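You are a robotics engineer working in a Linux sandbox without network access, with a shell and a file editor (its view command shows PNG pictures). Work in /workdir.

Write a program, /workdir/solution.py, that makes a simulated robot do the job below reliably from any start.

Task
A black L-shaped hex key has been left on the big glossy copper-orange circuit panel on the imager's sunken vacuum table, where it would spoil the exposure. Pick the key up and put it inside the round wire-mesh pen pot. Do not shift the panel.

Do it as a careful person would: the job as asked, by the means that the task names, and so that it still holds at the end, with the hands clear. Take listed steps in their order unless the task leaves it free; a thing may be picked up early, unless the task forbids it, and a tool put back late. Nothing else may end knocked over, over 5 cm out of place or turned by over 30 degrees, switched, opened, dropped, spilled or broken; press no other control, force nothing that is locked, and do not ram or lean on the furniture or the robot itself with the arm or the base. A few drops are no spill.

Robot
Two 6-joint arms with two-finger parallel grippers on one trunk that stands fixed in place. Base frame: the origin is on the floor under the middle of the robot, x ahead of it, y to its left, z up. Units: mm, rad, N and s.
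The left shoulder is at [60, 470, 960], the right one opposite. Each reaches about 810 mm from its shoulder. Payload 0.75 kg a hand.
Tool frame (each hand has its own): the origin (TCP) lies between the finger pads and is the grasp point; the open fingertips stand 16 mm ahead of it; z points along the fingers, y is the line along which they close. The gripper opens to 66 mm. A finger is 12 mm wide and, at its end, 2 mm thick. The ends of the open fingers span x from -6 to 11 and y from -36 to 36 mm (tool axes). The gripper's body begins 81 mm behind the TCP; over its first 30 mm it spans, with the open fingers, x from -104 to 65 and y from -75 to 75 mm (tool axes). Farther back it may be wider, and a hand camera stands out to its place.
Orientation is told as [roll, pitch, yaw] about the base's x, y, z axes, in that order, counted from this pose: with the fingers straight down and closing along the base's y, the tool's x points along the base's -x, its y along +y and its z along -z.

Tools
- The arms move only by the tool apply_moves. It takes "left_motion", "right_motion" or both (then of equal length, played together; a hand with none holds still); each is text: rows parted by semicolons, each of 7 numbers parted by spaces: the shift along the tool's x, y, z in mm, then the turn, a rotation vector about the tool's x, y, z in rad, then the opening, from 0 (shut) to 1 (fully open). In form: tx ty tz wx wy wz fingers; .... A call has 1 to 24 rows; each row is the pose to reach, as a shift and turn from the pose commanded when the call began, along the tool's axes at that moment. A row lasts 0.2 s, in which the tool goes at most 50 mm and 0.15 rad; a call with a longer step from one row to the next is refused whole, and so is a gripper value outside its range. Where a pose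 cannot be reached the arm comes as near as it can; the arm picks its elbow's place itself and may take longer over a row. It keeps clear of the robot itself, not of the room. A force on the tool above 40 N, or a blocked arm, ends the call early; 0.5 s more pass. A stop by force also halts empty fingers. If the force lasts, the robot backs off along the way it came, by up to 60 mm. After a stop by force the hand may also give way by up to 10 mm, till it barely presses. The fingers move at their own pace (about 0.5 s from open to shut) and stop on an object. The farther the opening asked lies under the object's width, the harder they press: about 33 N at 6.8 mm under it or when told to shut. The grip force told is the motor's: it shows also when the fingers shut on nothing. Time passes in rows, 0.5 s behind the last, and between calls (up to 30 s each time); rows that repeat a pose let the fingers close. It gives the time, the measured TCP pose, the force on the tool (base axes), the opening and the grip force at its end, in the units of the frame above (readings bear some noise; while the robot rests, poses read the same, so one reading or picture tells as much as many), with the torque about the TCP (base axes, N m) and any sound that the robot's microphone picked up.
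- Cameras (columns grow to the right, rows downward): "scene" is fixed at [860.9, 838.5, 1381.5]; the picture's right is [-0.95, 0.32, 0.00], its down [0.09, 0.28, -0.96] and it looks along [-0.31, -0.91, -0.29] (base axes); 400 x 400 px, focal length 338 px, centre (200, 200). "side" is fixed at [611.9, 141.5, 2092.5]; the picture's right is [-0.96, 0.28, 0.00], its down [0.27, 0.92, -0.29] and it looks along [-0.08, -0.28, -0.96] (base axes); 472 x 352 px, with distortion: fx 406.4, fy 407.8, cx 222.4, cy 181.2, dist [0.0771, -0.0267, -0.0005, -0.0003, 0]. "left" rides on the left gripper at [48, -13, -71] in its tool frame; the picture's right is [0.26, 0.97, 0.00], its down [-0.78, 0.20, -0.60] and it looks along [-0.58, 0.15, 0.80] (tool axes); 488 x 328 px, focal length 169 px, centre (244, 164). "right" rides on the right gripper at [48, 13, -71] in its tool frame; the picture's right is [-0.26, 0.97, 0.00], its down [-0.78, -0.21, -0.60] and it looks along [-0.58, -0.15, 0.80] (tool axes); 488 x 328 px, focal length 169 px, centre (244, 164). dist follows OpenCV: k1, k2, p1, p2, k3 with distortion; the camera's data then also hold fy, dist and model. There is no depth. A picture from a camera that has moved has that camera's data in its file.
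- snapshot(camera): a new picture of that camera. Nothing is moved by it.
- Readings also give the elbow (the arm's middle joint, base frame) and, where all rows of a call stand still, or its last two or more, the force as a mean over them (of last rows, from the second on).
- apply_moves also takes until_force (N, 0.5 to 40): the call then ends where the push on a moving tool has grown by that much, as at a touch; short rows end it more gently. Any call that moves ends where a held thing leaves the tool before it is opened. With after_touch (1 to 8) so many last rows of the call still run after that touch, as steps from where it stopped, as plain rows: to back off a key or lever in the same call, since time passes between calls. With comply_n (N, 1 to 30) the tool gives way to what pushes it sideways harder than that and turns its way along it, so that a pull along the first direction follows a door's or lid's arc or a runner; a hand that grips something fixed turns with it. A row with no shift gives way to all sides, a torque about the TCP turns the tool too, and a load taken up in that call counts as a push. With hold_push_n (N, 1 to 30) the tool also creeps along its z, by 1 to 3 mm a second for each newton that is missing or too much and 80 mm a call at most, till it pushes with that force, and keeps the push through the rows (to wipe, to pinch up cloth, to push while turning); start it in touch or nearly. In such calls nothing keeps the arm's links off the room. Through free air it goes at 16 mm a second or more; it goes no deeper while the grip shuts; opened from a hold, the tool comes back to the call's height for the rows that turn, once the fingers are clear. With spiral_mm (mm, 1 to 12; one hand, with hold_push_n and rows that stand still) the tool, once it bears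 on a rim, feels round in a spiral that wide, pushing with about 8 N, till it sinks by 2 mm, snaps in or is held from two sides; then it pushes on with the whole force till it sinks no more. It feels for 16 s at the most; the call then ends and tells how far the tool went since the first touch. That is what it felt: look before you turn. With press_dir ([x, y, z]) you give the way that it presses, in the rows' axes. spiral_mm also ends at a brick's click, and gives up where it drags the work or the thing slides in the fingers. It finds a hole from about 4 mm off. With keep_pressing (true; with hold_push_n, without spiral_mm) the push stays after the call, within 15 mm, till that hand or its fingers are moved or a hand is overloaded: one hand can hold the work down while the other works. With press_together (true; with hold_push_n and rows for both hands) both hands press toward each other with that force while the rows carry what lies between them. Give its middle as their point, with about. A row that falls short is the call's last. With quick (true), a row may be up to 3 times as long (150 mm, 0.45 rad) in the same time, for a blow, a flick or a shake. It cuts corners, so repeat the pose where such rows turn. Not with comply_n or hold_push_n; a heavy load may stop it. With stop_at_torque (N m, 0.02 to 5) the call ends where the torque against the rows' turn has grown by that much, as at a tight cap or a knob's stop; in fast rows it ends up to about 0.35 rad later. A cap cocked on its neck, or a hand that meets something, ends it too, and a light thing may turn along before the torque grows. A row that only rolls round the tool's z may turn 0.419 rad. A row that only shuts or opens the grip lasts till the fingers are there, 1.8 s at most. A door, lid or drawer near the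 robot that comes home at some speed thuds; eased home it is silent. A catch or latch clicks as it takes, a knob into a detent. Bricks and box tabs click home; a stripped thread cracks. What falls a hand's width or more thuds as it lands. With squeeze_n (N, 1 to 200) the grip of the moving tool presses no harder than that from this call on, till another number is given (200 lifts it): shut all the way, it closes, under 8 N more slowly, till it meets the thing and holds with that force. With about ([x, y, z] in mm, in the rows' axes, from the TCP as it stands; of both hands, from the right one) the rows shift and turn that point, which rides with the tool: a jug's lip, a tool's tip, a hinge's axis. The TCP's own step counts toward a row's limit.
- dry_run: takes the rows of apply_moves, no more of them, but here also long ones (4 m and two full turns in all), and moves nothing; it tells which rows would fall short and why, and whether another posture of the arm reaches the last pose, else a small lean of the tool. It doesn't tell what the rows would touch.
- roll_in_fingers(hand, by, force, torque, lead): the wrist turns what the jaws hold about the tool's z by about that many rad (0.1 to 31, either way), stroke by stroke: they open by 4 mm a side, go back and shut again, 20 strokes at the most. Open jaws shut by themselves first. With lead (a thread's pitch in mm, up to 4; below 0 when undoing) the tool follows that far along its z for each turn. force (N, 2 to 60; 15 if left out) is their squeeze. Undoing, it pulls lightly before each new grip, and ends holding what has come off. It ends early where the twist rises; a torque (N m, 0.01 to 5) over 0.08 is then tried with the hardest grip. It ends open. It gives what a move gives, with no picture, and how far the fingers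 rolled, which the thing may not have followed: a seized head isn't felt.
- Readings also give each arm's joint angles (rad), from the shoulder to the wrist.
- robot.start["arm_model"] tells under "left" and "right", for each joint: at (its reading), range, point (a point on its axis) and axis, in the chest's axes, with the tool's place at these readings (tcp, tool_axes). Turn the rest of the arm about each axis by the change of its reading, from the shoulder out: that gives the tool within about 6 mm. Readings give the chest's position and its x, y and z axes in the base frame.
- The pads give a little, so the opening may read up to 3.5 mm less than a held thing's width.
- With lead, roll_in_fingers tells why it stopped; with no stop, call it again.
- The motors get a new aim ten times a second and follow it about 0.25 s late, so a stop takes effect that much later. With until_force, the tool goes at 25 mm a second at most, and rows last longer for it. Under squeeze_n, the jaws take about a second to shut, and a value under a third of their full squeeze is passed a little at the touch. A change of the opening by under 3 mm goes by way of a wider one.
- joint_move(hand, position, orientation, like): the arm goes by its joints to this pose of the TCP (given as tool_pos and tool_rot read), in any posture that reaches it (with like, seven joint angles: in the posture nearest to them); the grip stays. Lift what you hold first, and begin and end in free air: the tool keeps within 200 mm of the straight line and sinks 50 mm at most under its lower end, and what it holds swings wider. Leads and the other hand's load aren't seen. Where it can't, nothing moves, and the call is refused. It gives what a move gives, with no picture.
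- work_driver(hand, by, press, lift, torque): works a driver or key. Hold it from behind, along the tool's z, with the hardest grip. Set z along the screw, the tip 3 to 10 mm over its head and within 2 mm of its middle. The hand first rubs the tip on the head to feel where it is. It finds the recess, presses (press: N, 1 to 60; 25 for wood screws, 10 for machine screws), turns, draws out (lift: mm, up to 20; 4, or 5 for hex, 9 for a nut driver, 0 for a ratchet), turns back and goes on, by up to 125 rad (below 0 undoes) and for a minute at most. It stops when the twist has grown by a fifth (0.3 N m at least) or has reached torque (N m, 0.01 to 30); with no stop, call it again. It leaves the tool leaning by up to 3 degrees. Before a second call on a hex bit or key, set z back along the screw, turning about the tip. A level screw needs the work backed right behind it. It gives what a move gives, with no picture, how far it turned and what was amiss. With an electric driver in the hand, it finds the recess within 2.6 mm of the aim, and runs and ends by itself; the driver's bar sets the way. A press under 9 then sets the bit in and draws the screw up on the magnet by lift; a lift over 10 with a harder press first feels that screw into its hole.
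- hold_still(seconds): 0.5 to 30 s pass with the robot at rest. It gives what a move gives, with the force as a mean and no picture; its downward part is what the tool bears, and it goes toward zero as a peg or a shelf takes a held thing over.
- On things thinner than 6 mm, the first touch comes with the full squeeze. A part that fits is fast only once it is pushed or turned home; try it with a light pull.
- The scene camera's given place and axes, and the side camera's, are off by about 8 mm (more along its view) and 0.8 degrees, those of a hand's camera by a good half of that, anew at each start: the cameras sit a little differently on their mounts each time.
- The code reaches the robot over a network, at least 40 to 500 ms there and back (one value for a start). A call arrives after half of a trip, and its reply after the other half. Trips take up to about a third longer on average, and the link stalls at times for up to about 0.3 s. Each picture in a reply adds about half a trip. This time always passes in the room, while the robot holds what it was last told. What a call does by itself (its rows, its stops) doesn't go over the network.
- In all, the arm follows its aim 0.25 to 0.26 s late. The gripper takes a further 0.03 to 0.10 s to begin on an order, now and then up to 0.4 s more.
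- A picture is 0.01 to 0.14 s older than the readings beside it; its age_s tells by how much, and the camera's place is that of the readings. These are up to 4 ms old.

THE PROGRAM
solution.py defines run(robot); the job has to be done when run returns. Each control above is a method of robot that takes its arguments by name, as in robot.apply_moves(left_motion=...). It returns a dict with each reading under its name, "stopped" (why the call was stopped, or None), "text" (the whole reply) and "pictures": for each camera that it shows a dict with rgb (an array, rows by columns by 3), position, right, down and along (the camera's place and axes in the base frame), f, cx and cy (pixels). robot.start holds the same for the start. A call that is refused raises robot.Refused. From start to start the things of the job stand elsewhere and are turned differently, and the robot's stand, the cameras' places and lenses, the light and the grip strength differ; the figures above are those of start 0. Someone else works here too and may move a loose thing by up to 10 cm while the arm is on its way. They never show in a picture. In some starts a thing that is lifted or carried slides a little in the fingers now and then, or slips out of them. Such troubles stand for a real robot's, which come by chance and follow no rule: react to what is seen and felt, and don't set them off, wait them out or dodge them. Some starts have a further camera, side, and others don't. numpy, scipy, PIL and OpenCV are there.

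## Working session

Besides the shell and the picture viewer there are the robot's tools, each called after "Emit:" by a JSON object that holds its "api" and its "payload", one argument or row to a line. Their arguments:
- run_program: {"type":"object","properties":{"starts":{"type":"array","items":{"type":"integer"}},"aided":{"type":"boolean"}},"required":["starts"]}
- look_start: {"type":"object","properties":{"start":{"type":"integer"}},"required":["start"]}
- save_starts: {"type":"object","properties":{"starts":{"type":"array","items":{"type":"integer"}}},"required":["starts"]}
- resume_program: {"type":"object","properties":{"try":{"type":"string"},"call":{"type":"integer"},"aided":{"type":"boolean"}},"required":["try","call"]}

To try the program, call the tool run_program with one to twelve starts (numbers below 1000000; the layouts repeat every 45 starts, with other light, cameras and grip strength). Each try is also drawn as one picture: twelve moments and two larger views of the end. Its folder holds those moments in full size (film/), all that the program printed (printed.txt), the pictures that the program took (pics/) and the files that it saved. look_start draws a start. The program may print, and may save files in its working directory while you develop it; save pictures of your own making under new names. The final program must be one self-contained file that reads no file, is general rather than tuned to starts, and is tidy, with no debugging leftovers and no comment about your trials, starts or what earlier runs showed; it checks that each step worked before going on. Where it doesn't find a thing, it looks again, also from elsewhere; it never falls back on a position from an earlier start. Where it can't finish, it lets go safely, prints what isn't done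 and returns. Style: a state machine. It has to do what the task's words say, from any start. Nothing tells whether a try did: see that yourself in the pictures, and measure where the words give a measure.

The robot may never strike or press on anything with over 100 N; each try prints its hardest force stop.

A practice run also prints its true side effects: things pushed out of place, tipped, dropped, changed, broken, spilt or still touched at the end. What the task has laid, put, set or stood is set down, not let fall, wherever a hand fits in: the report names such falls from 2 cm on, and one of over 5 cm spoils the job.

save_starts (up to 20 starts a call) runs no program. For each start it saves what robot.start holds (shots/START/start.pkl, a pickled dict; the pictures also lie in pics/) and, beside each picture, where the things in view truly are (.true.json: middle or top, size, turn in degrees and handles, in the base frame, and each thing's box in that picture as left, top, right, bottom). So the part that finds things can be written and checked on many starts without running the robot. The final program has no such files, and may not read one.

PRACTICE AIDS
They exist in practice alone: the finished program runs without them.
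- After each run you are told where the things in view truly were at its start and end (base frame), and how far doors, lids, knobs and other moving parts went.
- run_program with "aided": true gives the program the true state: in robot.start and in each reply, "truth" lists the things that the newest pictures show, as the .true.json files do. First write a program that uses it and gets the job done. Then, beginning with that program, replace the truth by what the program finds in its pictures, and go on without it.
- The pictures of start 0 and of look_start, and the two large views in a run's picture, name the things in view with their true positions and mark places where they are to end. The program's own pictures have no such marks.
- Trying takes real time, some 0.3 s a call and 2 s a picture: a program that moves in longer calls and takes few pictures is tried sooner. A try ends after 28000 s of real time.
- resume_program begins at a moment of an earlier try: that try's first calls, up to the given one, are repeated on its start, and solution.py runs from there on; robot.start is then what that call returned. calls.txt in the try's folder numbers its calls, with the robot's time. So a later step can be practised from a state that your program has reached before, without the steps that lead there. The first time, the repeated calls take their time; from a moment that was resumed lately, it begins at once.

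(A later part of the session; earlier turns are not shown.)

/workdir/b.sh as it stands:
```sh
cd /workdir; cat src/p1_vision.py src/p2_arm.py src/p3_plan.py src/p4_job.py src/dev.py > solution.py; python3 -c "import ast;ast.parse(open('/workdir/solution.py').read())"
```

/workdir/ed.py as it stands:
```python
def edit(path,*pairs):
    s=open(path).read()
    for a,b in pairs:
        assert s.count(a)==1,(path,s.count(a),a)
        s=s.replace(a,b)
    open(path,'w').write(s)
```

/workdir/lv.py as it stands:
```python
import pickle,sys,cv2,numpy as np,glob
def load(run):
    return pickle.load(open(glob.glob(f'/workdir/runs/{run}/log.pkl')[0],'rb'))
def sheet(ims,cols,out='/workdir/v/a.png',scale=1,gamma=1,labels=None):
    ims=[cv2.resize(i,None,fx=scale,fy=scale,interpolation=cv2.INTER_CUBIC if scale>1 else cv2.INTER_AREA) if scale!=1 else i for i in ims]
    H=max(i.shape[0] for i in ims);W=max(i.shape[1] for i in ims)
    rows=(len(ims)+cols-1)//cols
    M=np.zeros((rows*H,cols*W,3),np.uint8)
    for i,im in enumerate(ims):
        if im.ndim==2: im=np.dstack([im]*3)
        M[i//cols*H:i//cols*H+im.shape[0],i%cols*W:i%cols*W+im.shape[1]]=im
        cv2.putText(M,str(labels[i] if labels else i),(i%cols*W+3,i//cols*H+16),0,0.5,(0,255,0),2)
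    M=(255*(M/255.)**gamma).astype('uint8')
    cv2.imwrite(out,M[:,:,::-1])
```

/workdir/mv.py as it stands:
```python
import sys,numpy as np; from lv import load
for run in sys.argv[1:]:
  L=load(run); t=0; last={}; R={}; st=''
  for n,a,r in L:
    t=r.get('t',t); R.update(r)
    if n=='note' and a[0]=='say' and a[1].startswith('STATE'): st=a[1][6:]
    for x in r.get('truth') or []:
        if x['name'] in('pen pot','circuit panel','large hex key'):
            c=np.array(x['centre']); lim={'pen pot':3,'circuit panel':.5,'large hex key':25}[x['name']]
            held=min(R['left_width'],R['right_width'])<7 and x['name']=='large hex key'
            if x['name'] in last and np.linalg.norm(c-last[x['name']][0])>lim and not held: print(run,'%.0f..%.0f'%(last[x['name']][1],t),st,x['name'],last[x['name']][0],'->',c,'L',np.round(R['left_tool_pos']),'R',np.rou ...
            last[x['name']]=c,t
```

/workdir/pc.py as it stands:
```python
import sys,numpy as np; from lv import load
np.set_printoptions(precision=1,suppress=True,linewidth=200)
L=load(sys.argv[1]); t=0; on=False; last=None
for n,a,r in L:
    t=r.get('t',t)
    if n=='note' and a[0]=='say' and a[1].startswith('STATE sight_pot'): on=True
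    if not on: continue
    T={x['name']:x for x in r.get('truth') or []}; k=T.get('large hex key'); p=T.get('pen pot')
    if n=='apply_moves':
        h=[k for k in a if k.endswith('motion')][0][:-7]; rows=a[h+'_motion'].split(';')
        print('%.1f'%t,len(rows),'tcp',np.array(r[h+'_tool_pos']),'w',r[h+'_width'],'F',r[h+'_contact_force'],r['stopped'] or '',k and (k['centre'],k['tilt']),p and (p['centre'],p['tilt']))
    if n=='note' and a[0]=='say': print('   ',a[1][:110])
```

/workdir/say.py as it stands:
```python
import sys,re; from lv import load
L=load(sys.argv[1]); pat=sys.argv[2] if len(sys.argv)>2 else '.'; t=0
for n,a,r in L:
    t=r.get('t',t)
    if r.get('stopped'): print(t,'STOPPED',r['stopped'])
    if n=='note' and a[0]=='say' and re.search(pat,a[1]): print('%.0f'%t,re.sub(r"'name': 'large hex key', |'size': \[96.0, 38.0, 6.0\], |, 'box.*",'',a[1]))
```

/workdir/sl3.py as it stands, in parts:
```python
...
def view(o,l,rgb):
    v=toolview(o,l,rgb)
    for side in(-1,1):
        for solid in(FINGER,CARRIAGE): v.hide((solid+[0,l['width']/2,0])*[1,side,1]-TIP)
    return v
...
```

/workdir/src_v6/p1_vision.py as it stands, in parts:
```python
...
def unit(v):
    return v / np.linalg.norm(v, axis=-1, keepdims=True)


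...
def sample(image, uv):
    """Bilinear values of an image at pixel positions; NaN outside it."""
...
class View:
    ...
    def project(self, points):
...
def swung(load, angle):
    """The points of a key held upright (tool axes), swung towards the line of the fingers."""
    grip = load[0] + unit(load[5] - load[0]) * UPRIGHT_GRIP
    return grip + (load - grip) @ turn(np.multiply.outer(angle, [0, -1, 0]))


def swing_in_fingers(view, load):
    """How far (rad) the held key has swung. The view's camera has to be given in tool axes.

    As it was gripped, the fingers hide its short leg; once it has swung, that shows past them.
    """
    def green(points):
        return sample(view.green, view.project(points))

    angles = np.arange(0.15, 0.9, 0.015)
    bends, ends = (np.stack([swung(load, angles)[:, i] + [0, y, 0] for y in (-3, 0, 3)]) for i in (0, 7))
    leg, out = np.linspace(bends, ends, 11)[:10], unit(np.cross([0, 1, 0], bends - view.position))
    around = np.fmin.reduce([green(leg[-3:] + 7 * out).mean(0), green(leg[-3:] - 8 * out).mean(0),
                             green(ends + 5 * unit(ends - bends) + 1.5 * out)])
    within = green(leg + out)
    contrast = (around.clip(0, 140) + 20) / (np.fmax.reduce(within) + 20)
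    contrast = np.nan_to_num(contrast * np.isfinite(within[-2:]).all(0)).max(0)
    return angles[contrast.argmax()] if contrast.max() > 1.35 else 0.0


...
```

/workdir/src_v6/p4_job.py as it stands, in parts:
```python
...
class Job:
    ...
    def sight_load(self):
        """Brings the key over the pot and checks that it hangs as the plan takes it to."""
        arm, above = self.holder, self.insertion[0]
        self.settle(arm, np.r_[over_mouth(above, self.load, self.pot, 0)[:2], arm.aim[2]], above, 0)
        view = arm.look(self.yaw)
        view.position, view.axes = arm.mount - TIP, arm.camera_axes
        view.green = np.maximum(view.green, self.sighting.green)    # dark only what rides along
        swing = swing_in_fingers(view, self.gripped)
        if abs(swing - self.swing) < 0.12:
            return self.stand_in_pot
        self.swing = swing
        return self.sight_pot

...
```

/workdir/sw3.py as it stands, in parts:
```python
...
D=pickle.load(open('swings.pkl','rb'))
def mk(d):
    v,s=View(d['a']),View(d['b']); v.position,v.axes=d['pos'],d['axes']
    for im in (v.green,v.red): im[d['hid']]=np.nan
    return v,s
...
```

View /workdir/v/a.png

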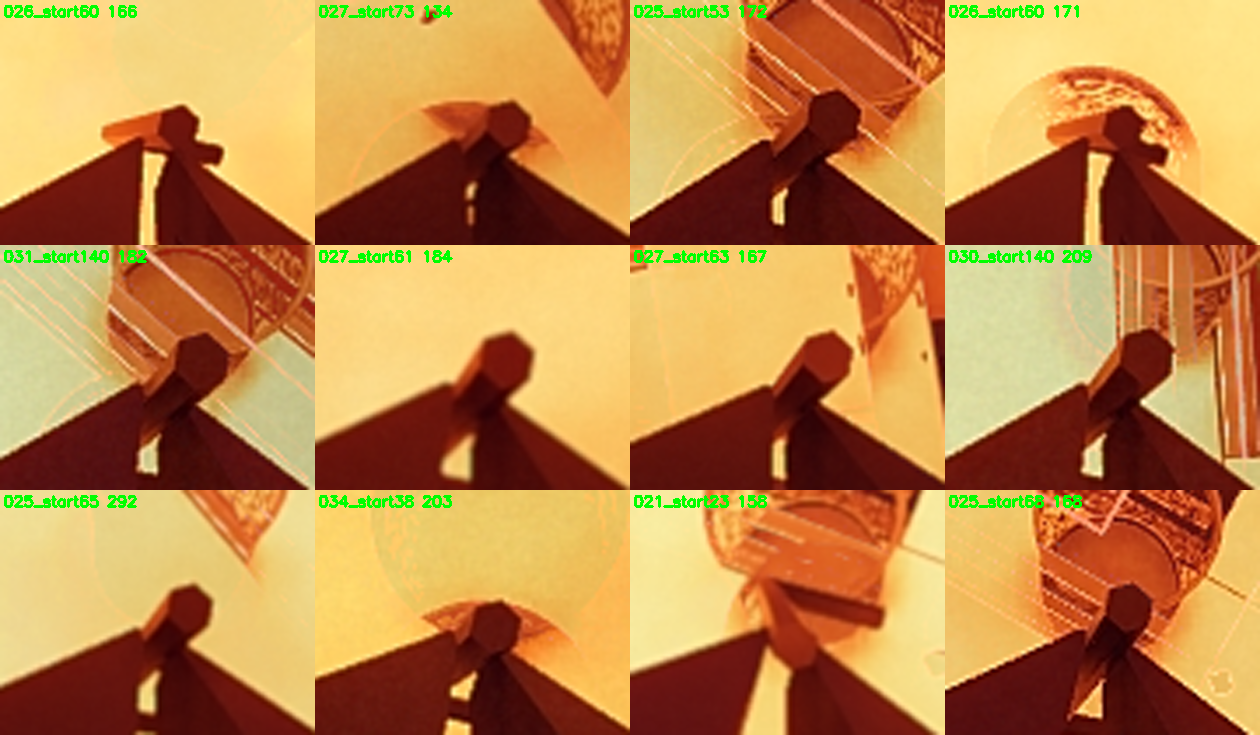

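```bash
cd /workdir && export OMP_NUM_THREADS=1 && cat > sw5.py <<'E'
from sw3 import *
import warnings; warnings.simplefilter('ignore')
def feat3(d):
    v,s=mk(d); load=d['gripped']
    G=np.maximum(v.green,s.green); R=np.maximum(v.red,s.red)
    green=lambda p: sample(G,v.project(p)); red=lambda p: sample(R,v.project(p))
    angles=np.arange(0.15,0.9,0.015)
    bends,ends=(np.stack([swung(load,angles)[:,i]+[0,y,0] for y in(-3,0,3)]) for i in(0,7))
    leg,out=np.linspace(bends,ends,11)[:10],unit(np.cross([0,1,0],bends-v.position))
    ar=lambda f: np.fmin.reduce([f(leg[-3:]+7*out).mean(0),f(leg[-3:]-8*out).mean(0),f(ends+5*unit(ends-bends)+1.5*out)])
    w=green(leg+out); g=np.nan_to_num((ar(green).clip(0,140)+20)/(np.fmax.reduce(w)+20)*np.isfinite(w[-2:]).all(0))
    r=np.nan_to_num(ar(red)-red(leg+out)[-2:].mean(0)); r1=np.nan_to_num(ar(red)-red(leg+out)[-2:].max(0))
    i=np.unravel_index(g.argmax(),g.shape)
    res=[angles[i[1]],g[i],r[i],r1[i]]
    for rr,thr in((r,.2),(r,.3),(r1,.15),(r1,.25)):
        res.append((g*(rr>thr)).max())
    return res
F=[feat3(d) for d in D]
for i in sorted(range(len(D)),key=lambda i:-max(F[i][1]-.1,*F[i][4:]))[:14]:
    d=D[i]; print('%-17s %3.0f tilt %3d/%3d ang %.2f g %.2f rmean %.2f rmax %.2f | gated %.2f %.2f %.2f %.2f'%(d['run'],d['t'],d['tilt'],d['exp'],*F[i]))
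print([ (d['run'],round(d['t']),d['tilt'],round(d['exp'])) for d in D if d['tilt']-d['exp']>7])
E
timeout 300 python3 sw5.py
```

```text
026_start60       166 tilt 102/ 85 ang 0.37 g 1.76 rmean 0.78 rmax 0.71 | gated 1.76 1.76 1.76 1.76
026_start60       171 tilt 105/ 89 ang 0.37 g 1.69 rmean 0.68 rmax 0.59 | gated 1.69 1.69 1.69 1.69
021_start23       154 tilt 112/ 88 ang 0.58 g 1.53 rmean 0.36 rmax 0.34 | gated 1.53 1.53 1.53 1.53
034_start38       191 tilt  77/ 76 ang 0.43 g 1.55 rmean 0.13 rmax 0.10 | gated 0.00 0.00 0.00 0.00
021_start23       158 tilt 109/ 86 ang 0.54 g 1.43 rmean 0.38 rmax 0.35 | gated 1.43 1.43 1.43 1.43
027_start73       134 tilt  70/ 75 ang 0.45 g 1.33 rmean 0.14 rmax -0.06 | gated 1.33 0.81 0.81 0.81
022_start6        692 tilt  78/ 76 ang 0.39 g 1.22 rmean 0.03 rmax 0.03 | gated 0.00 0.00 0.00 0.00
022_start6        679 tilt  78/ 76 ang 0.42 g 1.16 rmean 0.05 rmax 0.05 | gated 0.00 0.00 0.00 0.00
028_start93       295 tilt  83/ 85 ang 0.49 g 1.04 rmean 0.31 rmax 0.06 | gated 1.04 1.04 0.00 0.00
034_start810458   207 tilt  84/ 84 ang 0.57 g 1.10 rmean 0.07 rmax 0.01 | gated 0.00 0.00 0.00 0.00
034_start40       269 tilt  79/ 74 ang 0.60 g 0.98 rmean 0.25 rmax 0.24 | gated 0.98 0.00 0.98 0.00
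025_start52       235 tilt  96/ 99 ang 0.60 g 1.08 rmean 0.06 rmax 0.02 | gated 0.00 0.00 0.00 0.00
026_start50       168 tilt  82/ 84 ang 0.76 g 1.06 rmean 0.14 rmax 0.12 | gated 0.00 0.00 0.00 0.00
034_start38       197 tilt  76/ 75 ang 0.45 g 1.06 rmean 0.02 rmax 0.01 | gated 0.00 0.00 0.00 0.00
[('021_start23', 154, 112, 89), ('021_start23', 158, 109, 86), ('022_start6', 652, 84, 75), ('022_start6', 666, 84, 75), ('026_start60', 149, 100, 86), ('026_start60', 166, 102, 86), ('026_start60', 171, 105, 89)]
```

```bash
cd /workdir && export OMP_NUM_THREADS=1 && python3 - <<'E'
from ed import edit
edit('src/p1_vision.py',
('''    As it was gripped, the fingers hide its short leg; once it has swung, that shows past them.
    """
    def green(points):
        return sample(view.green, view.project(points))

''','''    As it was gripped, the fingers hide its short leg; once it has swung, that shows past them.
    Its end is dark even in red, which tells it from a sliver of the pot.
    """
'''),
('''    around = np.fmin.reduce([green(leg[-3:] + 7 * out).mean(0), green(leg[-3:] - 8 * out).mean(0),
                             green(ends + 5 * unit(ends - bends) + 1.5 * out)])
    within = green(leg + out)
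    contrast = (around.clip(0, 140) + 20) / (np.fmax.reduce(within) + 20)
    contrast = np.nan_to_num(contrast * np.isfinite(within[-2:]).all(0)).max(0)
    return angles[contrast.argmax()] if contrast.max() > 1.35 else 0.0
''','''    beside = [leg[-3:] + 7 * out, leg[-3:] - 8 * out, [ends + 5 * unit(ends - bends) + 1.5 * out]]

    def within(image):
        return sample(image, view.project(leg + out))

    def around(image):
        return np.fmin.reduce([sample(image, view.project(points)).mean(0) for points in beside])

    black_end = around(view.red) - within(view.red)[-2:].max(0) > 0.22
    contrast = (around(view.green).clip(0, 140) + 20) / (np.fmax.reduce(within(view.green)) + 20)
    contrast = np.where(black_end, contrast, 0.0).max(0)
    return angles[contrast.argmax()] if contrast.max() > 1.25 else 0.0
'''))
edit('src/p4_job.py',
('''        view.green = np.maximum(view.green, self.sighting.green)    # dark only what rides along
''','''        view.green = np.maximum(view.green, self.sighting.green)    # dark only what rides along
        view.red = np.maximum(view.red, self.sighting.red)
'''))
E
cat > sw6.py <<'E'
from sw3 import *
for d in D:
    v,s=mk(d); v.green=np.maximum(v.green,s.green); v.red=np.maximum(v.red,s.red)
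    a=swing_in_fingers(v,d['gripped'])
    if a or d['said']: print(d['run'],round(d['t']),d['said'],round(a,2),d['tilt'],round(d['exp']))
E
timeout 200 python3 sw6.py; bash b.sh; awk 'length>108 {print FILENAME": "FNR": "length}' src/p*.py
```

```text
021_start23 154 0.58 0.58 112 89
021_start23 158 0.54 0.54 109 86
025_start53 172 1.35 0.0 85 88
026_start60 166 0.37 0.37 102 86
026_start60 171 0.37 0.37 105 89
034_start38 191 0.43 0.0 77 77
```

Emit:
{"api": "run_program", "payload": {
  "starts": [38,120457,233901,318842,407713,455590,529368,611074,702219,788865,864301,931986],
  "aided": true
}}

```text
start 38: the program ran to its end; ended at 339 s after 162 calls; force stops 0; side effects: none; picture: runs/035_start38/film.png
truly, at the start (base frame, mm): large hex key middle [497.0, -178.0, 878.0], turned -90.0 degrees; pen pot middle [384.0, 222.0, 949.0], turned 83.0 degrees; circuit panel middle [641.0, -308.0, 874.0], turned -90.0 degrees; cordless mouse middle [348.0, -770.0, 920.0], turned -96.0 degrees; hard mouse mat middle [356.0, -797.0, 901.0], turned -89.0 degrees; vacuum switch middle [250.0, -720.0, 801.0], turned to 0.0 degrees (shut 0.0, open 90.0)
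truly, at the end (base frame, mm): large hex key middle [376.0, -179.0, 897.0], turned -12.0 degrees; pen pot middle [384.0, 222.0, 949.0], turned 83.0 degrees; circuit panel middle [641.0, -308.0, 874.0], turned -90.0 degrees; cordless mouse middle [348.0, -770.0, 920.0], turned -96.0 degrees; hard mouse mat middle [356.0, -797.0, 901.0], turned -89.0 degrees
truly, parts that move: vacuum switch turns from 0 (shut) to 90 (open) degrees: 0 at the start, 0 to 0 on the way, 0 at the end; vacuum table slides from 0 (shut) to 760 (open) mm: 0 at the start, 0 to 0 on the way, 0 at the end
Not done: the hex key is not in the pen pot; the hex key was not found.

start 120457: the program ran to its end; ended at 260 s after 150 calls; force stops 0; side effects: none; picture: runs/035_start120457/film.png
truly, at the start (base frame, mm): large hex key middle [604.0, -130.0, 878.0], turned -90.0 degrees; pen pot middle [411.0, 208.0, 949.0], turned -83.0 degrees; circuit panel middle [747.0, -260.0, 874.0], turned -90.0 degrees; cordless mouse middle [448.0, -770.0, 920.0], turned -96.0 degrees; hard mouse mat middle [455.0, -797.0, 901.0], turned -89.0 degrees; vacuum switch middle [350.0, -720.0, 801.0], turned to 0.0 degrees (shut 0.0, open 90.0); imager start button middle [353.0, -820.0, 800.0], slid to -0.0 (shut 0.0, open 4.0)
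truly, at the end (base frame, mm): large hex key middle [397.0, 200.0, 950.0], turned 50.0 degrees; pen pot middle [409.0, 209.0, 949.0], turned -82.0 degrees; circuit panel middle [747.0, -260.0, 874.0], turned -90.0 degrees; cordless mouse middle [448.0, -770.0, 920.0], turned -96.0 degrees
truly, parts that move: vacuum switch turns from 0 (shut) to 90 (open) degrees: 0 at the start, 0 to 0 on the way, 0 at the end; imager start button slides from 0 (shut) to 4 (open) mm: -0 at the start, -0 to -0 on the way, -0 at the end; vacuum table slides from 0 (shut) to 760 (open) mm: 0 at the start, 0 to 0 on the way, -0 at the end
The hex key stands in the pen pot.

start 233901: the program ran to its end; ended at 333 s after 231 calls; force stops 0; side effects: none; picture: runs/035_start233901/film.png
truly, at the start (base frame, mm): large hex key middle [574.0, -30.0, 877.0], turned -90.0 degrees; pen pot middle [485.0, 312.0, 949.0], turned 175.0 degrees; circuit panel middle [718.0, -160.0, 873.0], turned -90.0 degrees; cordless mouse middle [348.0, -670.0, 920.0], turned -96.0 degrees; hard mouse mat middle [356.0, -697.0, 901.0], turned -89.0 degrees; vacuum switch middle [250.0, -620.0, 801.0], turned to 0.0 degrees (shut 0.0, open 90.0)
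truly, at the end (base frame, mm): large hex key middle [503.0, 319.0, 951.0], turned -142.0 degrees; pen pot middle [485.0, 312.0, 949.0], turned 175.0 degrees; circuit panel middle [718.0, -160.0, 873.0], turned -90.0 degrees; cordless mouse middle [348.0, -670.0, 920.0], turned -96.0 degrees; hard mouse mat middle [356.0, -697.0, 901.0], turned -89.0 degrees; vacuum switch middle [250.0, -620.0, 801.0], turned to 0.0 degrees (shut 0.0, open 90.0)
truly, parts that move: vacuum switch turns from 0 (shut) to 90 (open) degrees: 0 at the start, 0 to 0 on the way, 0 at the end; vacuum table slides from 0 (shut) to 760 (open) mm: 0 at the start, 0 to 0 on the way, 0 at the end
The hex key stands in the pen pot.

start 318842: the program ran to its end; ended at 244 s after 152 calls; force stops 0; side effects: none; picture: runs/035_start318842/film.png
truly, at the start (base frame, mm): large hex key middle [647.0, -147.0, 878.0], turned -90.0 degrees; pen pot middle [478.0, 312.0, 949.0], turned -166.0 degrees; circuit panel middle [791.0, -277.0, 874.0], turned -90.0 degrees; cordless mouse middle [498.0, -720.0, 920.0], turned -96.0 degrees; vacuum switch middle [400.0, -670.0, 801.0], turned to 0.0 degrees (shut 0.0, open 90.0); hard mouse mat middle [506.0, -747.0, 901.0], turned -89.0 degrees
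truly, at the end (base frame, mm): large hex key middle [479.0, 305.0, 945.0], turned -161.0 degrees; pen pot middle [475.0, 308.0, 949.0], turned -167.0 degrees; circuit panel middle [791.0, -277.0, 874.0], turned -90.0 degrees; cordless mouse middle [498.0, -720.0, 920.0], turned -96.0 degrees; vacuum switch middle [400.0, -670.0, 801.0], turned to 0.0 degrees (shut 0.0, open 90.0); hard mouse mat middle [506.0, -747.0, 901.0], turned -89.0 degrees
truly, parts that move: vacuum switch turns from 0 (shut) to 90 (open) degrees: 0 at the start, 0 to 0 on the way, 0 at the end; vacuum table slides from 0 (shut) to 760 (open) mm: 0 at the start, 0 to 0 on the way, 0 at the end
The hex key stands in the pen pot.

start 407713: the program ran to its end; ended at 234 s after 150 calls; force stops 0; side effects: none; picture: runs/035_start407713/film.png
truly, at the start (base frame, mm): large hex key middle [603.0, -130.0, 878.0], turned -91.0 degrees; pen pot middle [575.0, 139.0, 949.0], turned 61.0 degrees; circuit panel middle [745.0, -260.0, 874.0], turned -90.0 degrees
truly, at the end (base frame, mm): large hex key middle [593.0, 128.0, 952.0], turned 165.0 degrees; pen pot middle [574.0, 139.0, 949.0], turned 61.0 degrees; circuit panel middle [745.0, -260.0, 874.0], turned -90.0 degrees; cordless mouse middle [448.0, -770.0, 920.0], turned -96.0 degrees; hard mouse mat middle [456.0, -797.0, 901.0], turned -89.0 degrees; vacuum switch middle [350.0, -720.0, 801.0], turned to 0.0 degrees (shut 0.0, open 90.0)
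truly, parts that move: vacuum switch turns from 0 (shut) to 90 (open) degrees: 0 at the start, 0 to 0 on the way, 0 at the end; vacuum table slides from 0 (shut) to 760 (open) mm: 0 at the start, 0 to 0 on the way, 0 at the end
The hex key stands in the pen pot.

start 455590: the program ran to its end; ended at 205 s after 153 calls; force stops 0; side effects: none; picture: runs/035_start455590/film.png
truly, at the start (base frame, mm): large hex key middle [647.0, -180.0, 878.0], turned -90.0 degrees; pen pot middle [629.0, 181.0, 949.0], turned -68.0 degrees; circuit panel middle [791.0, -310.0, 874.0], turned -90.0 degrees; cordless mouse middle [498.0, -770.0, 920.0], turned -96.0 degrees; hard mouse mat middle [505.0, -797.0, 901.0], turned -89.0 degrees; vacuum switch middle [400.0, -720.0, 801.0], turned to 0.0 degrees (shut 0.0, open 90.0); imager start button middle [403.0, -820.0, 800.0], slid to -0.0 (shut 0.0, open 4.0)
truly, at the end (base frame, mm): large hex key middle [627.0, 164.0, 952.0], turned 159.0 degrees; pen pot middle [622.0, 185.0, 949.0], turned -68.0 degrees; circuit panel middle [791.0, -310.0, 874.0], turned -90.0 degrees; panel cleaner switch middle [-31.0, 630.0, 1008.0], turned to 0.0 degrees (shut 0.0, open 60.0); cordless mouse middle [498.0, -770.0, 920.0], turned -96.0 degrees
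truly, parts that move: vacuum switch turns from 0 (shut) to 90 (open) degrees: 0 at the start, 0 to 0 on the way, 0 at the end; imager start button slides from 0 (shut) to 4 (open) mm: -0 at the start, -0 to -0 on the way, -0 at the end; panel cleaner switch turns from 0 (shut) to 60 (open) degrees: 0 at the start, 0 to 0 on the way, 0 at the end; vacuum table slides from 0 (shut) to 760 (open) mm: 0 at the start, 0 to 0 on the way, -0 at the end
The hex key stands in the pen pot.

start 529368: the program ran to its end; ended at 222 s after 160 calls; force stops 0; side effects: none; picture: runs/035_start529368/film.png
truly, at the start (base frame, mm): large hex key middle [547.0, -145.0, 878.0], turned -90.0 degrees; pen pot middle [437.0, 137.0, 949.0], turned -134.0 degrees; circuit panel middle [691.0, -275.0, 874.0], turned -90.0 degrees; cordless mouse middle [398.0, -720.0, 920.0], turned -96.0 degrees; hard mouse mat middle [406.0, -747.0, 901.0], turned -89.0 degrees; vacuum switch middle [300.0, -670.0, 801.0], turned to 0.0 degrees (shut 0.0, open 90.0)
truly, at the end (base frame, mm): large hex key middle [446.0, 131.0, 949.0], turned 159.0 degrees; pen pot middle [437.0, 138.0, 949.0], turned -134.0 degrees; circuit panel middle [691.0, -275.0, 874.0], turned -90.0 degrees; cordless mouse middle [398.0, -720.0, 920.0], turned -96.0 degrees; hard mouse mat middle [406.0, -747.0, 901.0], turned -89.0 degrees; vacuum switch middle [300.0, -670.0, 801.0], turned to 0.0 degrees (shut 0.0, open 90.0)
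truly, parts that move: vacuum switch turns from 0 (shut) to 90 (open) degrees: 0 at the start, 0 to 0 on the way, 0 at the end; vacuum table slides from 0 (shut) to 760 (open) mm: 0 at the start, 0 to 0 on the way, 0 at the end
The hex key stands in the pen pot.

start 611074: the program ran to its end; ended at 200 s after 140 calls; force stops 0; side effects: none; picture: runs/035_start611074/film.png
truly, at the start (base frame, mm): large hex key middle [675.0, -130.0, 877.0], turned -90.0 degrees; pen pot middle [412.0, 160.0, 949.0], turned -37.0 degrees; circuit panel middle [819.0, -260.0, 873.0], turned -90.0 degrees
truly, at the end (base frame, mm): large hex key middle [396.0, 150.0, 952.0], turned 39.0 degrees; pen pot middle [411.0, 163.0, 949.0], turned -35.0 degrees; circuit panel middle [819.0, -260.0, 873.0], turned -90.0 degrees; cordless mouse middle [448.0, -770.0, 920.0], turned -96.0 degrees; hard mouse mat middle [456.0, -797.0, 901.0], turned -89.0 degrees; vacuum switch middle [350.0, -720.0, 801.0], turned to 0.0 degrees (shut 0.0, open 90.0)
truly, parts that move: vacuum switch turns from 0 (shut) to 90 (open) degrees: 0 at the start, 0 to 0 on the way, 0 at the end; vacuum table slides from 0 (shut) to 760 (open) mm: 0 at the start, 0 to 0 on the way, -0 at the end
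The hex key stands in the pen pot.

start 702219: the program ran to its end; ended at 191 s after 141 calls; force stops 0; side effects: none; picture: runs/035_start702219/film.png
truly, at the start (base frame, mm): large hex key middle [553.0, 20.0, 878.0], turned -90.0 degrees; pen pot middle [485.0, 329.0, 949.0], turned -55.0 degrees; circuit panel middle [697.0, -110.0, 874.0], turned -90.0 degrees; cordless mouse middle [398.0, -620.0, 920.0], turned -96.0 degrees; hard mouse mat middle [406.0, -647.0, 901.0], turned -89.0 degrees; vacuum switch middle [300.0, -570.0, 801.0], turned to 0.0 degrees (shut 0.0, open 90.0); imager start button middle [303.0, -670.0, 800.0], slid to -0.0 (shut 0.0, open 4.0)
truly, at the end (base frame, mm): large hex key middle [502.0, 337.0, 951.0], turned -137.0 degrees; pen pot middle [485.0, 329.0, 949.0], turned -55.0 degrees; circuit panel middle [697.0, -110.0, 874.0], turned -90.0 degrees; cordless mouse middle [398.0, -620.0, 920.0], turned -96.0 degrees; hard mouse mat middle [406.0, -647.0, 901.0], turned -89.0 degrees; vacuum switch middle [300.0, -570.0, 801.0], turned to 0.0 degrees (shut 0.0, open 90.0); imager start button middle [303.0, -670.0, 800.0], slid to -0.0 (shut 0.0, open 4.0)
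truly, parts that move: vacuum switch turns from 0 (shut) to 90 (open) degrees: 0 at the start, 0 to 0 on the way, 0 at the end; imager start button slides from 0 (shut) to 4 (open) mm: -0 at the start, -0 to -0 on the way, -0 at the end; vacuum table slides from 0 (shut) to 760 (open) mm: 0 at the start, 0 to 0 on the way, 0 at the end
The hex key stands in the pen pot.

start 788865: the program ran to its end; ended at 174 s after 136 calls; force stops 0; side effects: none; picture: runs/035_start788865/film.png
truly, at the start (base frame, mm): large hex key middle [603.0, -130.0, 878.0], turned -91.0 degrees; pen pot middle [552.0, 178.0, 949.0], turned -103.0 degrees; circuit panel middle [745.0, -260.0, 874.0], turned -90.0 degrees; cordless mouse middle [448.0, -770.0, 920.0], turned -96.0 degrees; vacuum switch middle [350.0, -720.0, 801.0], turned to 0.0 degrees (shut 0.0, open 90.0); hard mouse mat middle [456.0, -797.0, 901.0], turned -89.0 degrees
truly, at the end (base frame, mm): large hex key middle [571.0, 170.0, 951.0], turned 178.0 degrees; pen pot middle [552.0, 178.0, 949.0], turned -103.0 degrees; circuit panel middle [745.0, -260.0, 874.0], turned -90.0 degrees; cordless mouse middle [448.0, -770.0, 920.0], turned -96.0 degrees
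truly, parts that move: vacuum switch turns from 0 (shut) to 90 (open) degrees: 0 at the start, 0 to 0 on the way, 0 at the end; vacuum table slides from 0 (shut) to 760 (open) mm: 0 at the start, 0 to 0 on the way, 0 at the end
The hex key stands in the pen pot.

start 864301: the program ran to its end; ended at 192 s after 135 calls; force stops 0; side effects: none; picture: runs/035_start864301/film.png
truly, at the start (base frame, mm): large hex key middle [598.0, -130.0, 877.0], turned -90.0 degrees; pen pot middle [427.0, 145.0, 949.0], turned -14.0 degrees; circuit panel middle [742.0, -260.0, 873.0], turned -90.0 degrees; cordless mouse middle [398.0, -770.0, 920.0], turned -96.0 degrees; hard mouse mat middle [406.0, -797.0, 901.0], turned -89.0 degrees; vacuum switch middle [300.0, -720.0, 801.0], turned to 0.0 degrees (shut 0.0, open 90.0)
truly, at the end (base frame, mm): large hex key middle [411.0, 135.0, 945.0], turned 166.0 degrees; pen pot middle [409.0, 139.0, 949.0], turned -17.0 degrees; circuit panel middle [742.0, -260.0, 873.0], turned -90.0 degrees; cordless mouse middle [398.0, -770.0, 920.0], turned -96.0 degrees; hard mouse mat middle [406.0, -797.0, 901.0], turned -89.0 degrees; vacuum switch middle [300.0, -720.0, 801.0], turned to 0.0 degrees (shut 0.0, open 90.0)
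truly, parts that move: vacuum switch turns from 0 (shut) to 90 (open) degrees: 0 at the start, 0 to 0 on the way, 0 at the end; vacuum table slides from 0 (shut) to 760 (open) mm: 0 at the start, 0 to 0 on the way, 0 at the end
The hex key stands in the pen pot.

start 931986: the program ran to its end; ended at 216 s after 148 calls; force stops 0; side effects: none; picture: runs/035_start931986/film.png
truly, at the start (base frame, mm): large hex key middle [574.0, -30.0, 877.0], turned -90.0 degrees; pen pot middle [485.0, 312.0, 949.0], turned 175.0 degrees; circuit panel middle [718.0, -160.0, 873.0], turned -90.0 degrees; cordless mouse middle [348.0, -670.0, 920.0], turned -96.0 degrees; hard mouse mat middle [356.0, -697.0, 901.0], turned -89.0 degrees; vacuum switch middle [250.0, -620.0, 801.0], turned to 0.0 degrees (shut 0.0, open 90.0)
truly, at the end (base frame, mm): large hex key middle [504.0, 318.0, 951.0], turned -147.0 degrees; pen pot middle [485.0, 312.0, 949.0], turned 175.0 degrees; circuit panel middle [718.0, -160.0, 873.0], turned -90.0 degrees; cordless mouse middle [348.0, -670.0, 920.0], turned -96.0 degrees; hard mouse mat middle [356.0, -697.0, 901.0], turned -89.0 degrees; vacuum switch middle [250.0, -620.0, 801.0], turned to 0.0 degrees (shut 0.0, open 90.0)
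truly, parts that move: vacuum switch turns from 0 (shut) to 90 (open) degrees: 0 at the start, 0 to 0 on the way, 0 at the end; vacuum table slides from 0 (shut) to 760 (open) mm: 0 at the start, 0 to 0 on the way, 0 at the end
The hex key stands in the pen pot.
```

```bash
cd /workdir && cp final_v1.py solution.py && export OMP_NUM_THREADS=1 && timeout 100 python3 say.py 035_start38 'STATE|EXC|STOP|refit|grasp|relay|near|touched' | cut -c1-175 | head -60; timeout 100 python3 mv.py 035_start38 035_start864301 | cut -c1-170 | head -30
```

```text
0 STATE survey
16 STATE find_pot
30 search_pot 0.2s near [383. 223. 899.] s0.84
30 STATE find_key
57 search_key 0.9s near [ 479. -227.  877.] 90 -1 s0.68|[368. -80. 876.] 89 -1 s0.33|[372. -22. 878.] 7 +1 s0.29|[368. -76. 874.] 356 +1 s0.23|[373. -22. 881.] 265 +1 s0.22
57 STATE choose_grasp
57 relay 1.2s [ 310. -210.  903.] 90 -1 s0.00
57 grasp right L32 1 19 0 False comfort 1.0
57 STATE approach
67 refit [ 482. -223.  877.] 91 -1 s0.77 TRUE [497.0, -178.0, 878.0] yaw -90.0 tilt 0
71 refit [ 482. -225.  877.] 91 -1 s0.75 TRUE [497.0, -178.0, 878.0] yaw -90.0 tilt 0
73 refit [ 483. -225.  877.] 91 -1 s0.76 TRUE [497.0, -178.0, 878.0] yaw -90.0 tilt 0
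73 STATE pinch
89 touched [0.7 0.2 1.5] F [-4.1, -4.9, 3.3]
89 refit [ 483. -228.  877.] 91 -1 s0.50 TRUE [497.0, -178.0, 878.0] yaw -90.0 tilt 0
106 STATE lay_down
109.4 STOPPED stopped in row 13 (right hand): the held thing left the tool; the commanded pose is now the measured one
109 EXC lay_down Slipped()
109 STATE recover
112 STATE find_key
119 search_key 1.4s near [ 390. -186.  878.] 117 -1 s0.11|[382. -99. 881.] 357 -1 s0.02|[ 415. -180.  878.] 173 +1 s-0.05|[ 384. -147.  875.] 91 +1 s-0.05|[ 362. -184.  876.] 
127 search_key 1.5s near [ 388. -157.  874.] 266 -1 s0.31|[ 421. -176.  876.] 162 +1 s0.30|[452. -90. 875.] 274 +1 s0.18|[ 374. -155.  877.] 86 +1 s0.15|[555. -94. 878.] 180 +
147 search_key 1.4s near [335. 197. 909.] 349 +1 s0.14|[388.   5. 872.] 1 +1 s0.06|[386.   7. 875.] 1 +1 s0.02|[346. 192. 901.] 91 -1 s-0.01|[453. 168. 898.] 95 -1 s-0.05
154 search_key 1.4s near [375. -17. 874.] 359 +1 s0.23|[375.  32. 875.] 270 -1 s0.22|[375.  31. 872.] 360 -1 s0.20|[374.   7. 874.] 3 -1 s0.15|[481.  12. 881.] 3 +1 s-0.13
162 search_key 1.3s near [377.  10. 876.] 359 -1 s0.19|[377.  32. 874.] 1 -1 s0.11|[368.  42. 900.] 179 +1 s0.08|[375.  33. 874.] 273 -1 s-0.04|[246.  42. 900.] 1 +1 s-0.04
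169 search_key 1.3s near [371. -15. 881.] 3 +1 s0.28|[371.   9. 878.] 274 +1 s0.20|[369.  10. 872.] 357 -1 s0.18|[366.  28. 869.] 1 -1 s0.06|[383. -11. 879.] 261 +1 s0.06
181 search_key 1.3s near [ 427. -175.  873.] 155 +1 s0.31|[ 384. -221.  882.] 265 -1 s0.11|[ 421. -202.  878.] 194 -1 s0.09|[ 412. -222.  875.] 79 +1 s0.07|[ 376. -232.  897.]
189 search_key 1.3s near [ 426. -180.  873.] 171 +1 s0.40|[381. -80. 883.] 358 -1 s0.39|[384. -18. 878.] 5 +1 s0.17|[384.  13. 874.] 2 -1 s0.09|[386. -79. 871.] 271 +1 s-0.04
196 search_key 1.3s near [ 375. -470.  880.] 93 +0 s0.27|[ 465. -237.  873.] 241 +1 s0.20|[ 437. -247.  877.] 4 -1 s0.16|[ 369. -402.  879.] 10 -1 s0.14|[ 403. -199.  872.] 32
204 search_key 1.3s near [512. -17. 874.] 178 +1 s0.20|[403. -21. 880.] 4 +1 s0.17|[403.  14. 872.] 358 +1 s-0.07|[404.  41. 870.] 356 -1 s-0.18|[527.  40. 875.] 185 +1 s-0.18
212 search_key 1.3s near [ 384. -330.  873.] 268 -1 s0.23|[ 386. -556.  877.] 95 -1 s0.21|[ 387. -558.  881.] 15 +1 s0.05|[ 380. -550.  885.] 360 +1 s-0.05|[ 502. -533.  879.]
219 search_key 1.3s near [ 375. -559.  878.] 91 -1 s0.30|[ 375. -572.  879.] 93 +0 s0.25|[ 373. -543.  874.] 0 +1 s0.18|[ 374. -554.  885.] 3 +1 s0.11|[ 485. -554.  879.] 182 
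230 search_key 1.3s near [378. -22. 877.] 6 +1 s0.25|[377.  10. 876.] 360 -1 s0.19|[376.  31. 874.] 273 -1 s0.12|[377.  31. 874.] 1 -1 s0.10|[367.  44. 906.] 179 +1 s-0.02
243 search_key 1.2s near [ 720. -447.  872.] 134 +0 s0.35|[ 691. -416.  876.] 48 +1 s0.24|[ 653. -387.  878.] 59 -1 s0.22|[ 642. -408.  873.] 111 -1 s0.18|[730. -74. 884.] 268
255 search_key 1.3s near [368.  28. 882.] 0 -1 s0.11|[368.  22. 873.] 268 +1 s0.05|[367.  38. 877.] 274 -1 s-0.15|[568.   4. 874.] 3 -1 s-0.18|[552.  12. 880.] 181 +1 s-0.28
268 search_key 1.3s near [745. -11. 876.] 184 +1 s0.20|[565. -20. 876.] 3 +1 s0.17|[745. -11. 877.] 356 -1 s0.06|[557.   4. 880.] 5 -1 s-0.13|[792.  20. 868.] 185 -1 s-0.21
276 search_key 1.3s near [ 790. -543.  879.] 146 +1 s0.05|[ 467. -558.  871.] 354 -1 s0.01|[ 612. -550.  880.] 185 -1 s-0.03|[ 829. -535.  881.] 194 +1 s-0.09|[ 800. -565.  87
288 search_key 1.3s near [ 736. -106.  876.] 78 +1 s0.08|[746.  20. 883.] 180 +1 s-0.10|[581.   3. 874.] 178 +1 s-0.19|[444.   9. 877.] 0 +1 s-0.27|[571.  10. 878.] 180 +1 s-0
296 search_key 1.3s near [475. 213. 900.] 152 +1 s0.20|[343. 243. 907.] 292 +1 s0.17|[370. 180. 910.] 33 -1 s0.13|[424. 214. 900.] 6 +1 s0.07|[423.  88. 899.] 123 +1 s0.02
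303 search_key 1.3s near [423. 245. 898.] 260 -1 s0.29|[415. 176. 902.] 166 +1 s0.25|[414. 242. 904.] 193 +1 s0.21|[405. 132. 906.] 79 +1 s0.13|[418. 147. 901.] 206 -1 s-0.11
310 search_key 1.3s near [674. 389. 903.] 10 +1 s0.15|[667. 388. 904.] 179 -1 s0.14|[665. 385. 905.] 84 -1 s0.13|[686.  95. 903.] 123 +1 s0.12|[725. 183. 902.] 294 -1 s0.02
318 search_key 1.3s near [220. 444. 906.] 13 -1 s0.28|[215. 395. 903.] 48 -1 s0.27|[248. 457. 918.] 3 -1 s0.11|[317. 459. 906.] 271 -1 s0.05|[362. 458. 907.] 179 -1 s0.01
326 search_key 1.2s near [452. 461. 902.] 254 +1 s0.26|[475. 465. 901.] 295 -1 s0.21|[570. 486. 905.] 279 -1 s0.18|[451. 461. 907.] 265 +1 s0.14|[497. 457. 908.] 178 -1 s0.13
333 search_key 1.2s near [624. 463. 906.] 259 +1 s0.18|[666. 462. 898.] 276 -1 s0.15|[753. 496. 903.] 250 +1 s0.11|[768. 495. 903.] 291 -1 s0.09|[777. 490. 906.] 272 -1 s-0.05
333 EXC find_key GiveUp('the hex key was not found')
035_start864301 172..173 stand_in_pot pen pot [426. 144. 949.] -> [415. 143. 949.] L [425. 137. 985.] R [ 309. -473. 1173.]
035_start864301 174..176 stand_in_pot pen pot [416. 143. 949.] -> [412. 144. 949.] L [422. 139. 985.] R [ 309. -473. 1173.]
035_start864301 176..178 stand_in_pot pen pot [412. 144. 949.] -> [409. 139. 949.] L [421. 138. 985.] R [ 309. -473. 1173.]
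```

```bash
cd /workdir && export OMP_NUM_THREADS=1 && timeout 300 python3 summ2.py '035*' | sed 's/T\[[^]]*\]//g; s/L\[[^]]*\]//g; s/  */ /g' | cut -c1-330; timeout 100 python3 pc.py 035_start864301 | cut -c1-170 | tail -32
```

```text
035_start120457 260s FIND_P@15 P0.70 FIND_K@29 |r S22 1 31 0 c1.0 .63 .05 FIND_K@66 |r S22 1 52 0 c0.78 .77 .66 .64 .47 .89 FIND_P@154 P0.74 |l L77 -1 45 0 c1.0 .92 .86 .86 .64 P0.40 rim0.54 P0.68 area303 {'pen': [-2.0, 1.0, 1.0]}
035_start233901 333s FIND_P@11 P0.86 FIND_K@23 |r S22 1 40 0 c0.99 .43 .04 FIND_K@67 |r S22 1 25 0 c1.0 .54 .43 .40 .35 EXC pinch Slipped() RECOVE@113 FIND_K@116 |r S22 1 25 0 c1.0 .51 .52 .50 .34 STOP(stopped in row 9 (right hand): the held thing left the tool;) EXC pinch Slipped() RECOVE@171 FIND_K@174 |r S22 1 22 0 c1.0 .58 .
035_start318842 244s FIND_P@12 P0.93 FIND_K@25 |r S22 1 40 0 c1.0 .66 .67 .69 .59 .76 FIND_P@117 P0.94 |l L77 -1 45 0 c1.0 .94 .07 FIND_K@137 |l L77 -1 45 0 c0.7 .92 .87 .86 .61 P0.84 rim0.98 P0.79 area622 {'pen': [-3.0, -4.0, -1.0]}
035_start38 339s FIND_P@16 P0.84 FIND_K@30 |r L32 1 19 0 c1.0 .77 .75 .76 .50 STOP(stopped in row 13 (right hand): the held thing left the tool) EXC lay_down Slipped() RECOVE@109 FIND_K@112 EXC find_key GiveUp('the hex key was not found') {}
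035_start407713 234s FIND_P@14 P0.86 FIND_K@27 |r S22 1 28 0 c1.0 .60 .10 FIND_K@64 |r S22 1 52 0.2 c0.87 .78 .67 .59 .41 .88 FIND_P@143 P0.85 |l L77 -1 45 0 c1.0 .94 .87 .84 .59 P0.63 rim0.98 P0.74 area376 {'pen': [-1.0, 0.0, 0.0]}
035_start455590 205s FIND_P@12 P0.83 FIND_K@23 |r S22 1 34 0 c1.0 .59 .10 FIND_K@58 |r S22 1 19 0 c1.0 .65 .59 .60 .29 .90 FIND_P@127 P0.84 |l L77 -1 45 0 c1.0 .92 .86 .87 .55 P0.72 rim0.8 P0.72 area315 {'pen': [-7.0, 4.0, 0.0]}
035_start529368 222s FIND_P@11 P0.51 P0.67 FIND_K@27 |r S22 1 19 0 c1.0 .47 .48 .17 FIND_K@70 |r S22 1 19 0 c1.0 .65 .57 .57 .38 .91 FIND_P@140 P0.54 |l L77 -1 45 0 c1.0 .93 .85 .84 .54 P0.47 rim0.82 P0.68 area405 {'pen': [0.0, 1.0, 0.0]}
035_start611074 200s FIND_P@14 P0.79 FIND_K@26 |r S22 1 52 0 c0.97 .53 .65 .66 .43 .64 FIND_P@124 P0.84 |l L77 -1 45 0 c0.92 .93 .84 .84 .65 P0.65 rim0.89 P0.90 area299 {'pen': [-1.0, 3.0, 2.0]}
035_start702219 191s FIND_P@10 P0.89 FIND_K@20 |r S22 1 46 0.2 c1.0 .68 .21 FIND_K@57 |r S22 1 19 0 c1.0 .65 .58 .56 .42 .92 FIND_P@122 P0.89 |l L77 -1 45 0 c1.0 .92 .88 .88 .66 P0.69 rim0.97 P0.73 area363 {}
035_start788865 174s FIND_P@10 P0.87 FIND_K@21 |r S22 1 31 0 c1.0 .67 .53 .57 .62 .85 FIND_P@96 P0.86 |l L77 -1 45 0 c1.0 .94 .85 .86 .65 P0.72 rim0.96 P0.82 area399 {}
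035_start864301 192s FIND_P@11 P0.84 FIND_K@21 |r S22 1 28 0 c1.0 .67 .61 .57 .39 .89 FIND_P@103 P0.84 |l L77 -1 45 0 c1.0 .95 .89 .88 .65 P0.71 rim0.98 P0.86 area579 {'pen': [-18.0, -6.0, -3.0]}
035_start931986 216s FIND_P@10 P0.75 FIND_K@21 |r S22 1 40 0 c1.0 .60 .63 .63 .43 .84 FIND_P@104 P0.74 |l L77 -1 45 0 c1.0 .92 .06 FIND_K@121 |l L77 -1 45 0 c1.0 .90 .86 .85 .63 P0.60 rim0.96 P0.72 area241 {}
155.7 1 tcp [ 436.   139.1 1096.1] w 4.8 F [17.9, -21.1, 10.4]  ([440.0, 137.0, 1047.0], 76) ([427.0, 145.0, 949.0], 0)
157.2 4 tcp [ 436.   137.1 1062.2] w 4.8 F [16.2, -20.9, 7.2]  ([440.0, 135.0, 1013.0], 76) ([427.0, 145.0, 949.0], 0)
158.0 1 tcp [ 435.2  137.9 1062.1] w 4.8 F [15.5, -21.1, 7.6]  ([439.0, 136.0, 1013.0], 76) ([427.0, 145.0, 949.0], 0)
159.7 5 tcp [ 431.4  139.8 1012. ] w 4.8 F [13.6, -17.6, 3.4]  ([435.0, 138.0, 963.0], 76) ([427.0, 145.0, 949.0], 0)
    fit_pot [426. 140. 898.] s0.98 rim 0.98 TRUE [435.0, 138.0, 963.0] yaw 129.0 tilt 76
161.6 4 tcp [ 432.9  140.  1002. ] w 4.8 F [12.7, -14.7, 9.3]  ([436.0, 139.0, 954.0], 74) ([427.0, 145.0, 949.0], 0)
162.4 1 tcp [ 433.   140.7 1001.8] w 4.8 F [12.7, -15.3, 10.6]  ([436.0, 139.0, 954.0], 74) ([427.0, 145.0, 949.0], 0)
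163.4 1 tcp [ 433.4  140.5 1001.2] w 4.8 F [12.6, -12.6, 11.5]  ([436.0, 139.0, 954.0], 74) ([427.0, 145.0, 949.0], 0)
164.2 1 tcp [ 432.8  141.4 1001. ] w 4.8 F [13.2, -13.9, 12.2]  ([436.0, 139.0, 953.0], 74) ([427.0, 145.0, 949.0], 0)
165.1 1 tcp [ 432.4  141.6 1000.7] w 4.8 F [14.3, -12.5, 14.4]  ([435.0, 139.0, 953.0], 74) ([427.0, 145.0, 949.0], 0)
165.9 1 tcp [ 432.2  141.3 1000.5] w 4.8 F [13.4, -13.3, 14.2]  ([435.0, 139.0, 953.0], 73) ([427.0, 145.0, 949.0], 0)
166.8 1 tcp [ 432.2  141.6 1000. ] w 4.8 F [15.0, -11.8, 16.2]  ([435.0, 139.0, 953.0], 73) ([427.0, 145.0, 949.0], 0)
167.6 1 tcp [431.7 141.1 999.9] w 4.8 F [14.3, -10.5, 17.5]  ([434.0, 139.0, 953.0], 73) ([427.0, 145.0, 949.0], 0)
168.5 1 tcp [431.5 140.9 999.4] w 4.8 F [14.3, -11.9, 17.8]  ([434.0, 138.0, 953.0], 72) ([427.0, 145.0, 949.0], 0)
169.3 1 tcp [432.  140.4 998.4] w 4.8 F [14.0, -10.7, 18.5]  ([434.0, 138.0, 953.0], 71) ([426.0, 145.0, 949.0], 0)
170.2 1 tcp [426.3 138.5 992.2] w 5.0 F [5.0, -4.8, 11.8]  ([423.0, 135.0, 950.0], 62) ([426.0, 145.0, 949.0], 0)
171.1 1 tcp [426.6 137.8 991.5] w 5.0 F [7.9, -4.8, 14.0]  ([423.0, 135.0, 949.0], 61) ([426.0, 145.0, 949.0], 0)
172.0 1 tcp [426.9 137.9 991.1] w 5.0 F [7.7, -4.4, 14.4]  ([423.0, 135.0, 949.0], 60) ([426.0, 144.0, 949.0], 0)
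172.8 1 tcp [424.9 137.3 985.2] w 5.0 F [5.0, -4.0, 12.4]  ([417.0, 135.0, 946.0], 52) ([415.0, 143.0, 949.0], 0)
173.7 1 tcp [425.1 137.1 984.8] w 5.0 F [5.0, -3.5, 16.0]  ([417.0, 135.0, 946.0], 52) ([415.0, 143.0, 949.0], 0)
174.5 1 tcp [425.2 136.9 984.7] w 5.0 F [3.8, -3.3, 16.8]  ([417.0, 135.0, 945.0], 52) ([416.0, 143.0, 949.0], 0)
176.2 5 tcp [421.7 138.6 985. ] w 5.0 F [-8.0, 12.7, -3.4]  ([413.0, 137.0, 946.0], 51) ([412.0, 144.0, 949.0], 0)
    touched [-9.  -1.3 -5.9] F [-8.0, 12.7, -3.4]
177.7 3 tcp [420.6 138.  985. ] w 12.0 F [-9.3, 14.9, -3.9]  ([411.0, 135.0, 945.0], 54) ([409.0, 139.0, 949.0], 0)
180.3 10 tcp [ 421.9  135.4 1058.9] w 12.0 F [-5.1, 7.2, -9.7]  ([411.0, 135.0, 945.0], 54) ([409.0, 139.0, 949.0], 0)
    STATE check
181.3 2 tcp [ 420.7  136.6 1091. ] w 12.0 F [-7.8, 12.2, -10.3]  ([411.0, 135.0, 945.0], 54) ([409.0, 139.0, 949.0], 0)
182.7 1 tcp [ 441.3  139.9 1098.5] w 66.0 F [-14.4, 18.7, -12.4]  ([411.0, 135.0, 945.0], 54) ([409.0, 139.0, 949.0], 0)
    search_pot 0.3s near [408. 134. 900.] s0.86|[469.   6. 899.] s0.03
    key_in_pot 579 TRUE [411.0, 135.0, 945.0] yaw 166.0 tilt 54
188.8 24 tcp [ 359.1  348.3 1147.1] w 66.0 F [14.0, -8.1, 9.3]  ([411.0, 135.0, 945.0], 54) ([409.0, 139.0, 949.0], 0)
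191.9 12 tcp [ 312.2  471.9 1172.5] w 66.0 F [13.0, -0.2, 10.8]  ([411.0, 135.0, 945.0], 54) ([409.0, 139.0, 949.0], 0)
```

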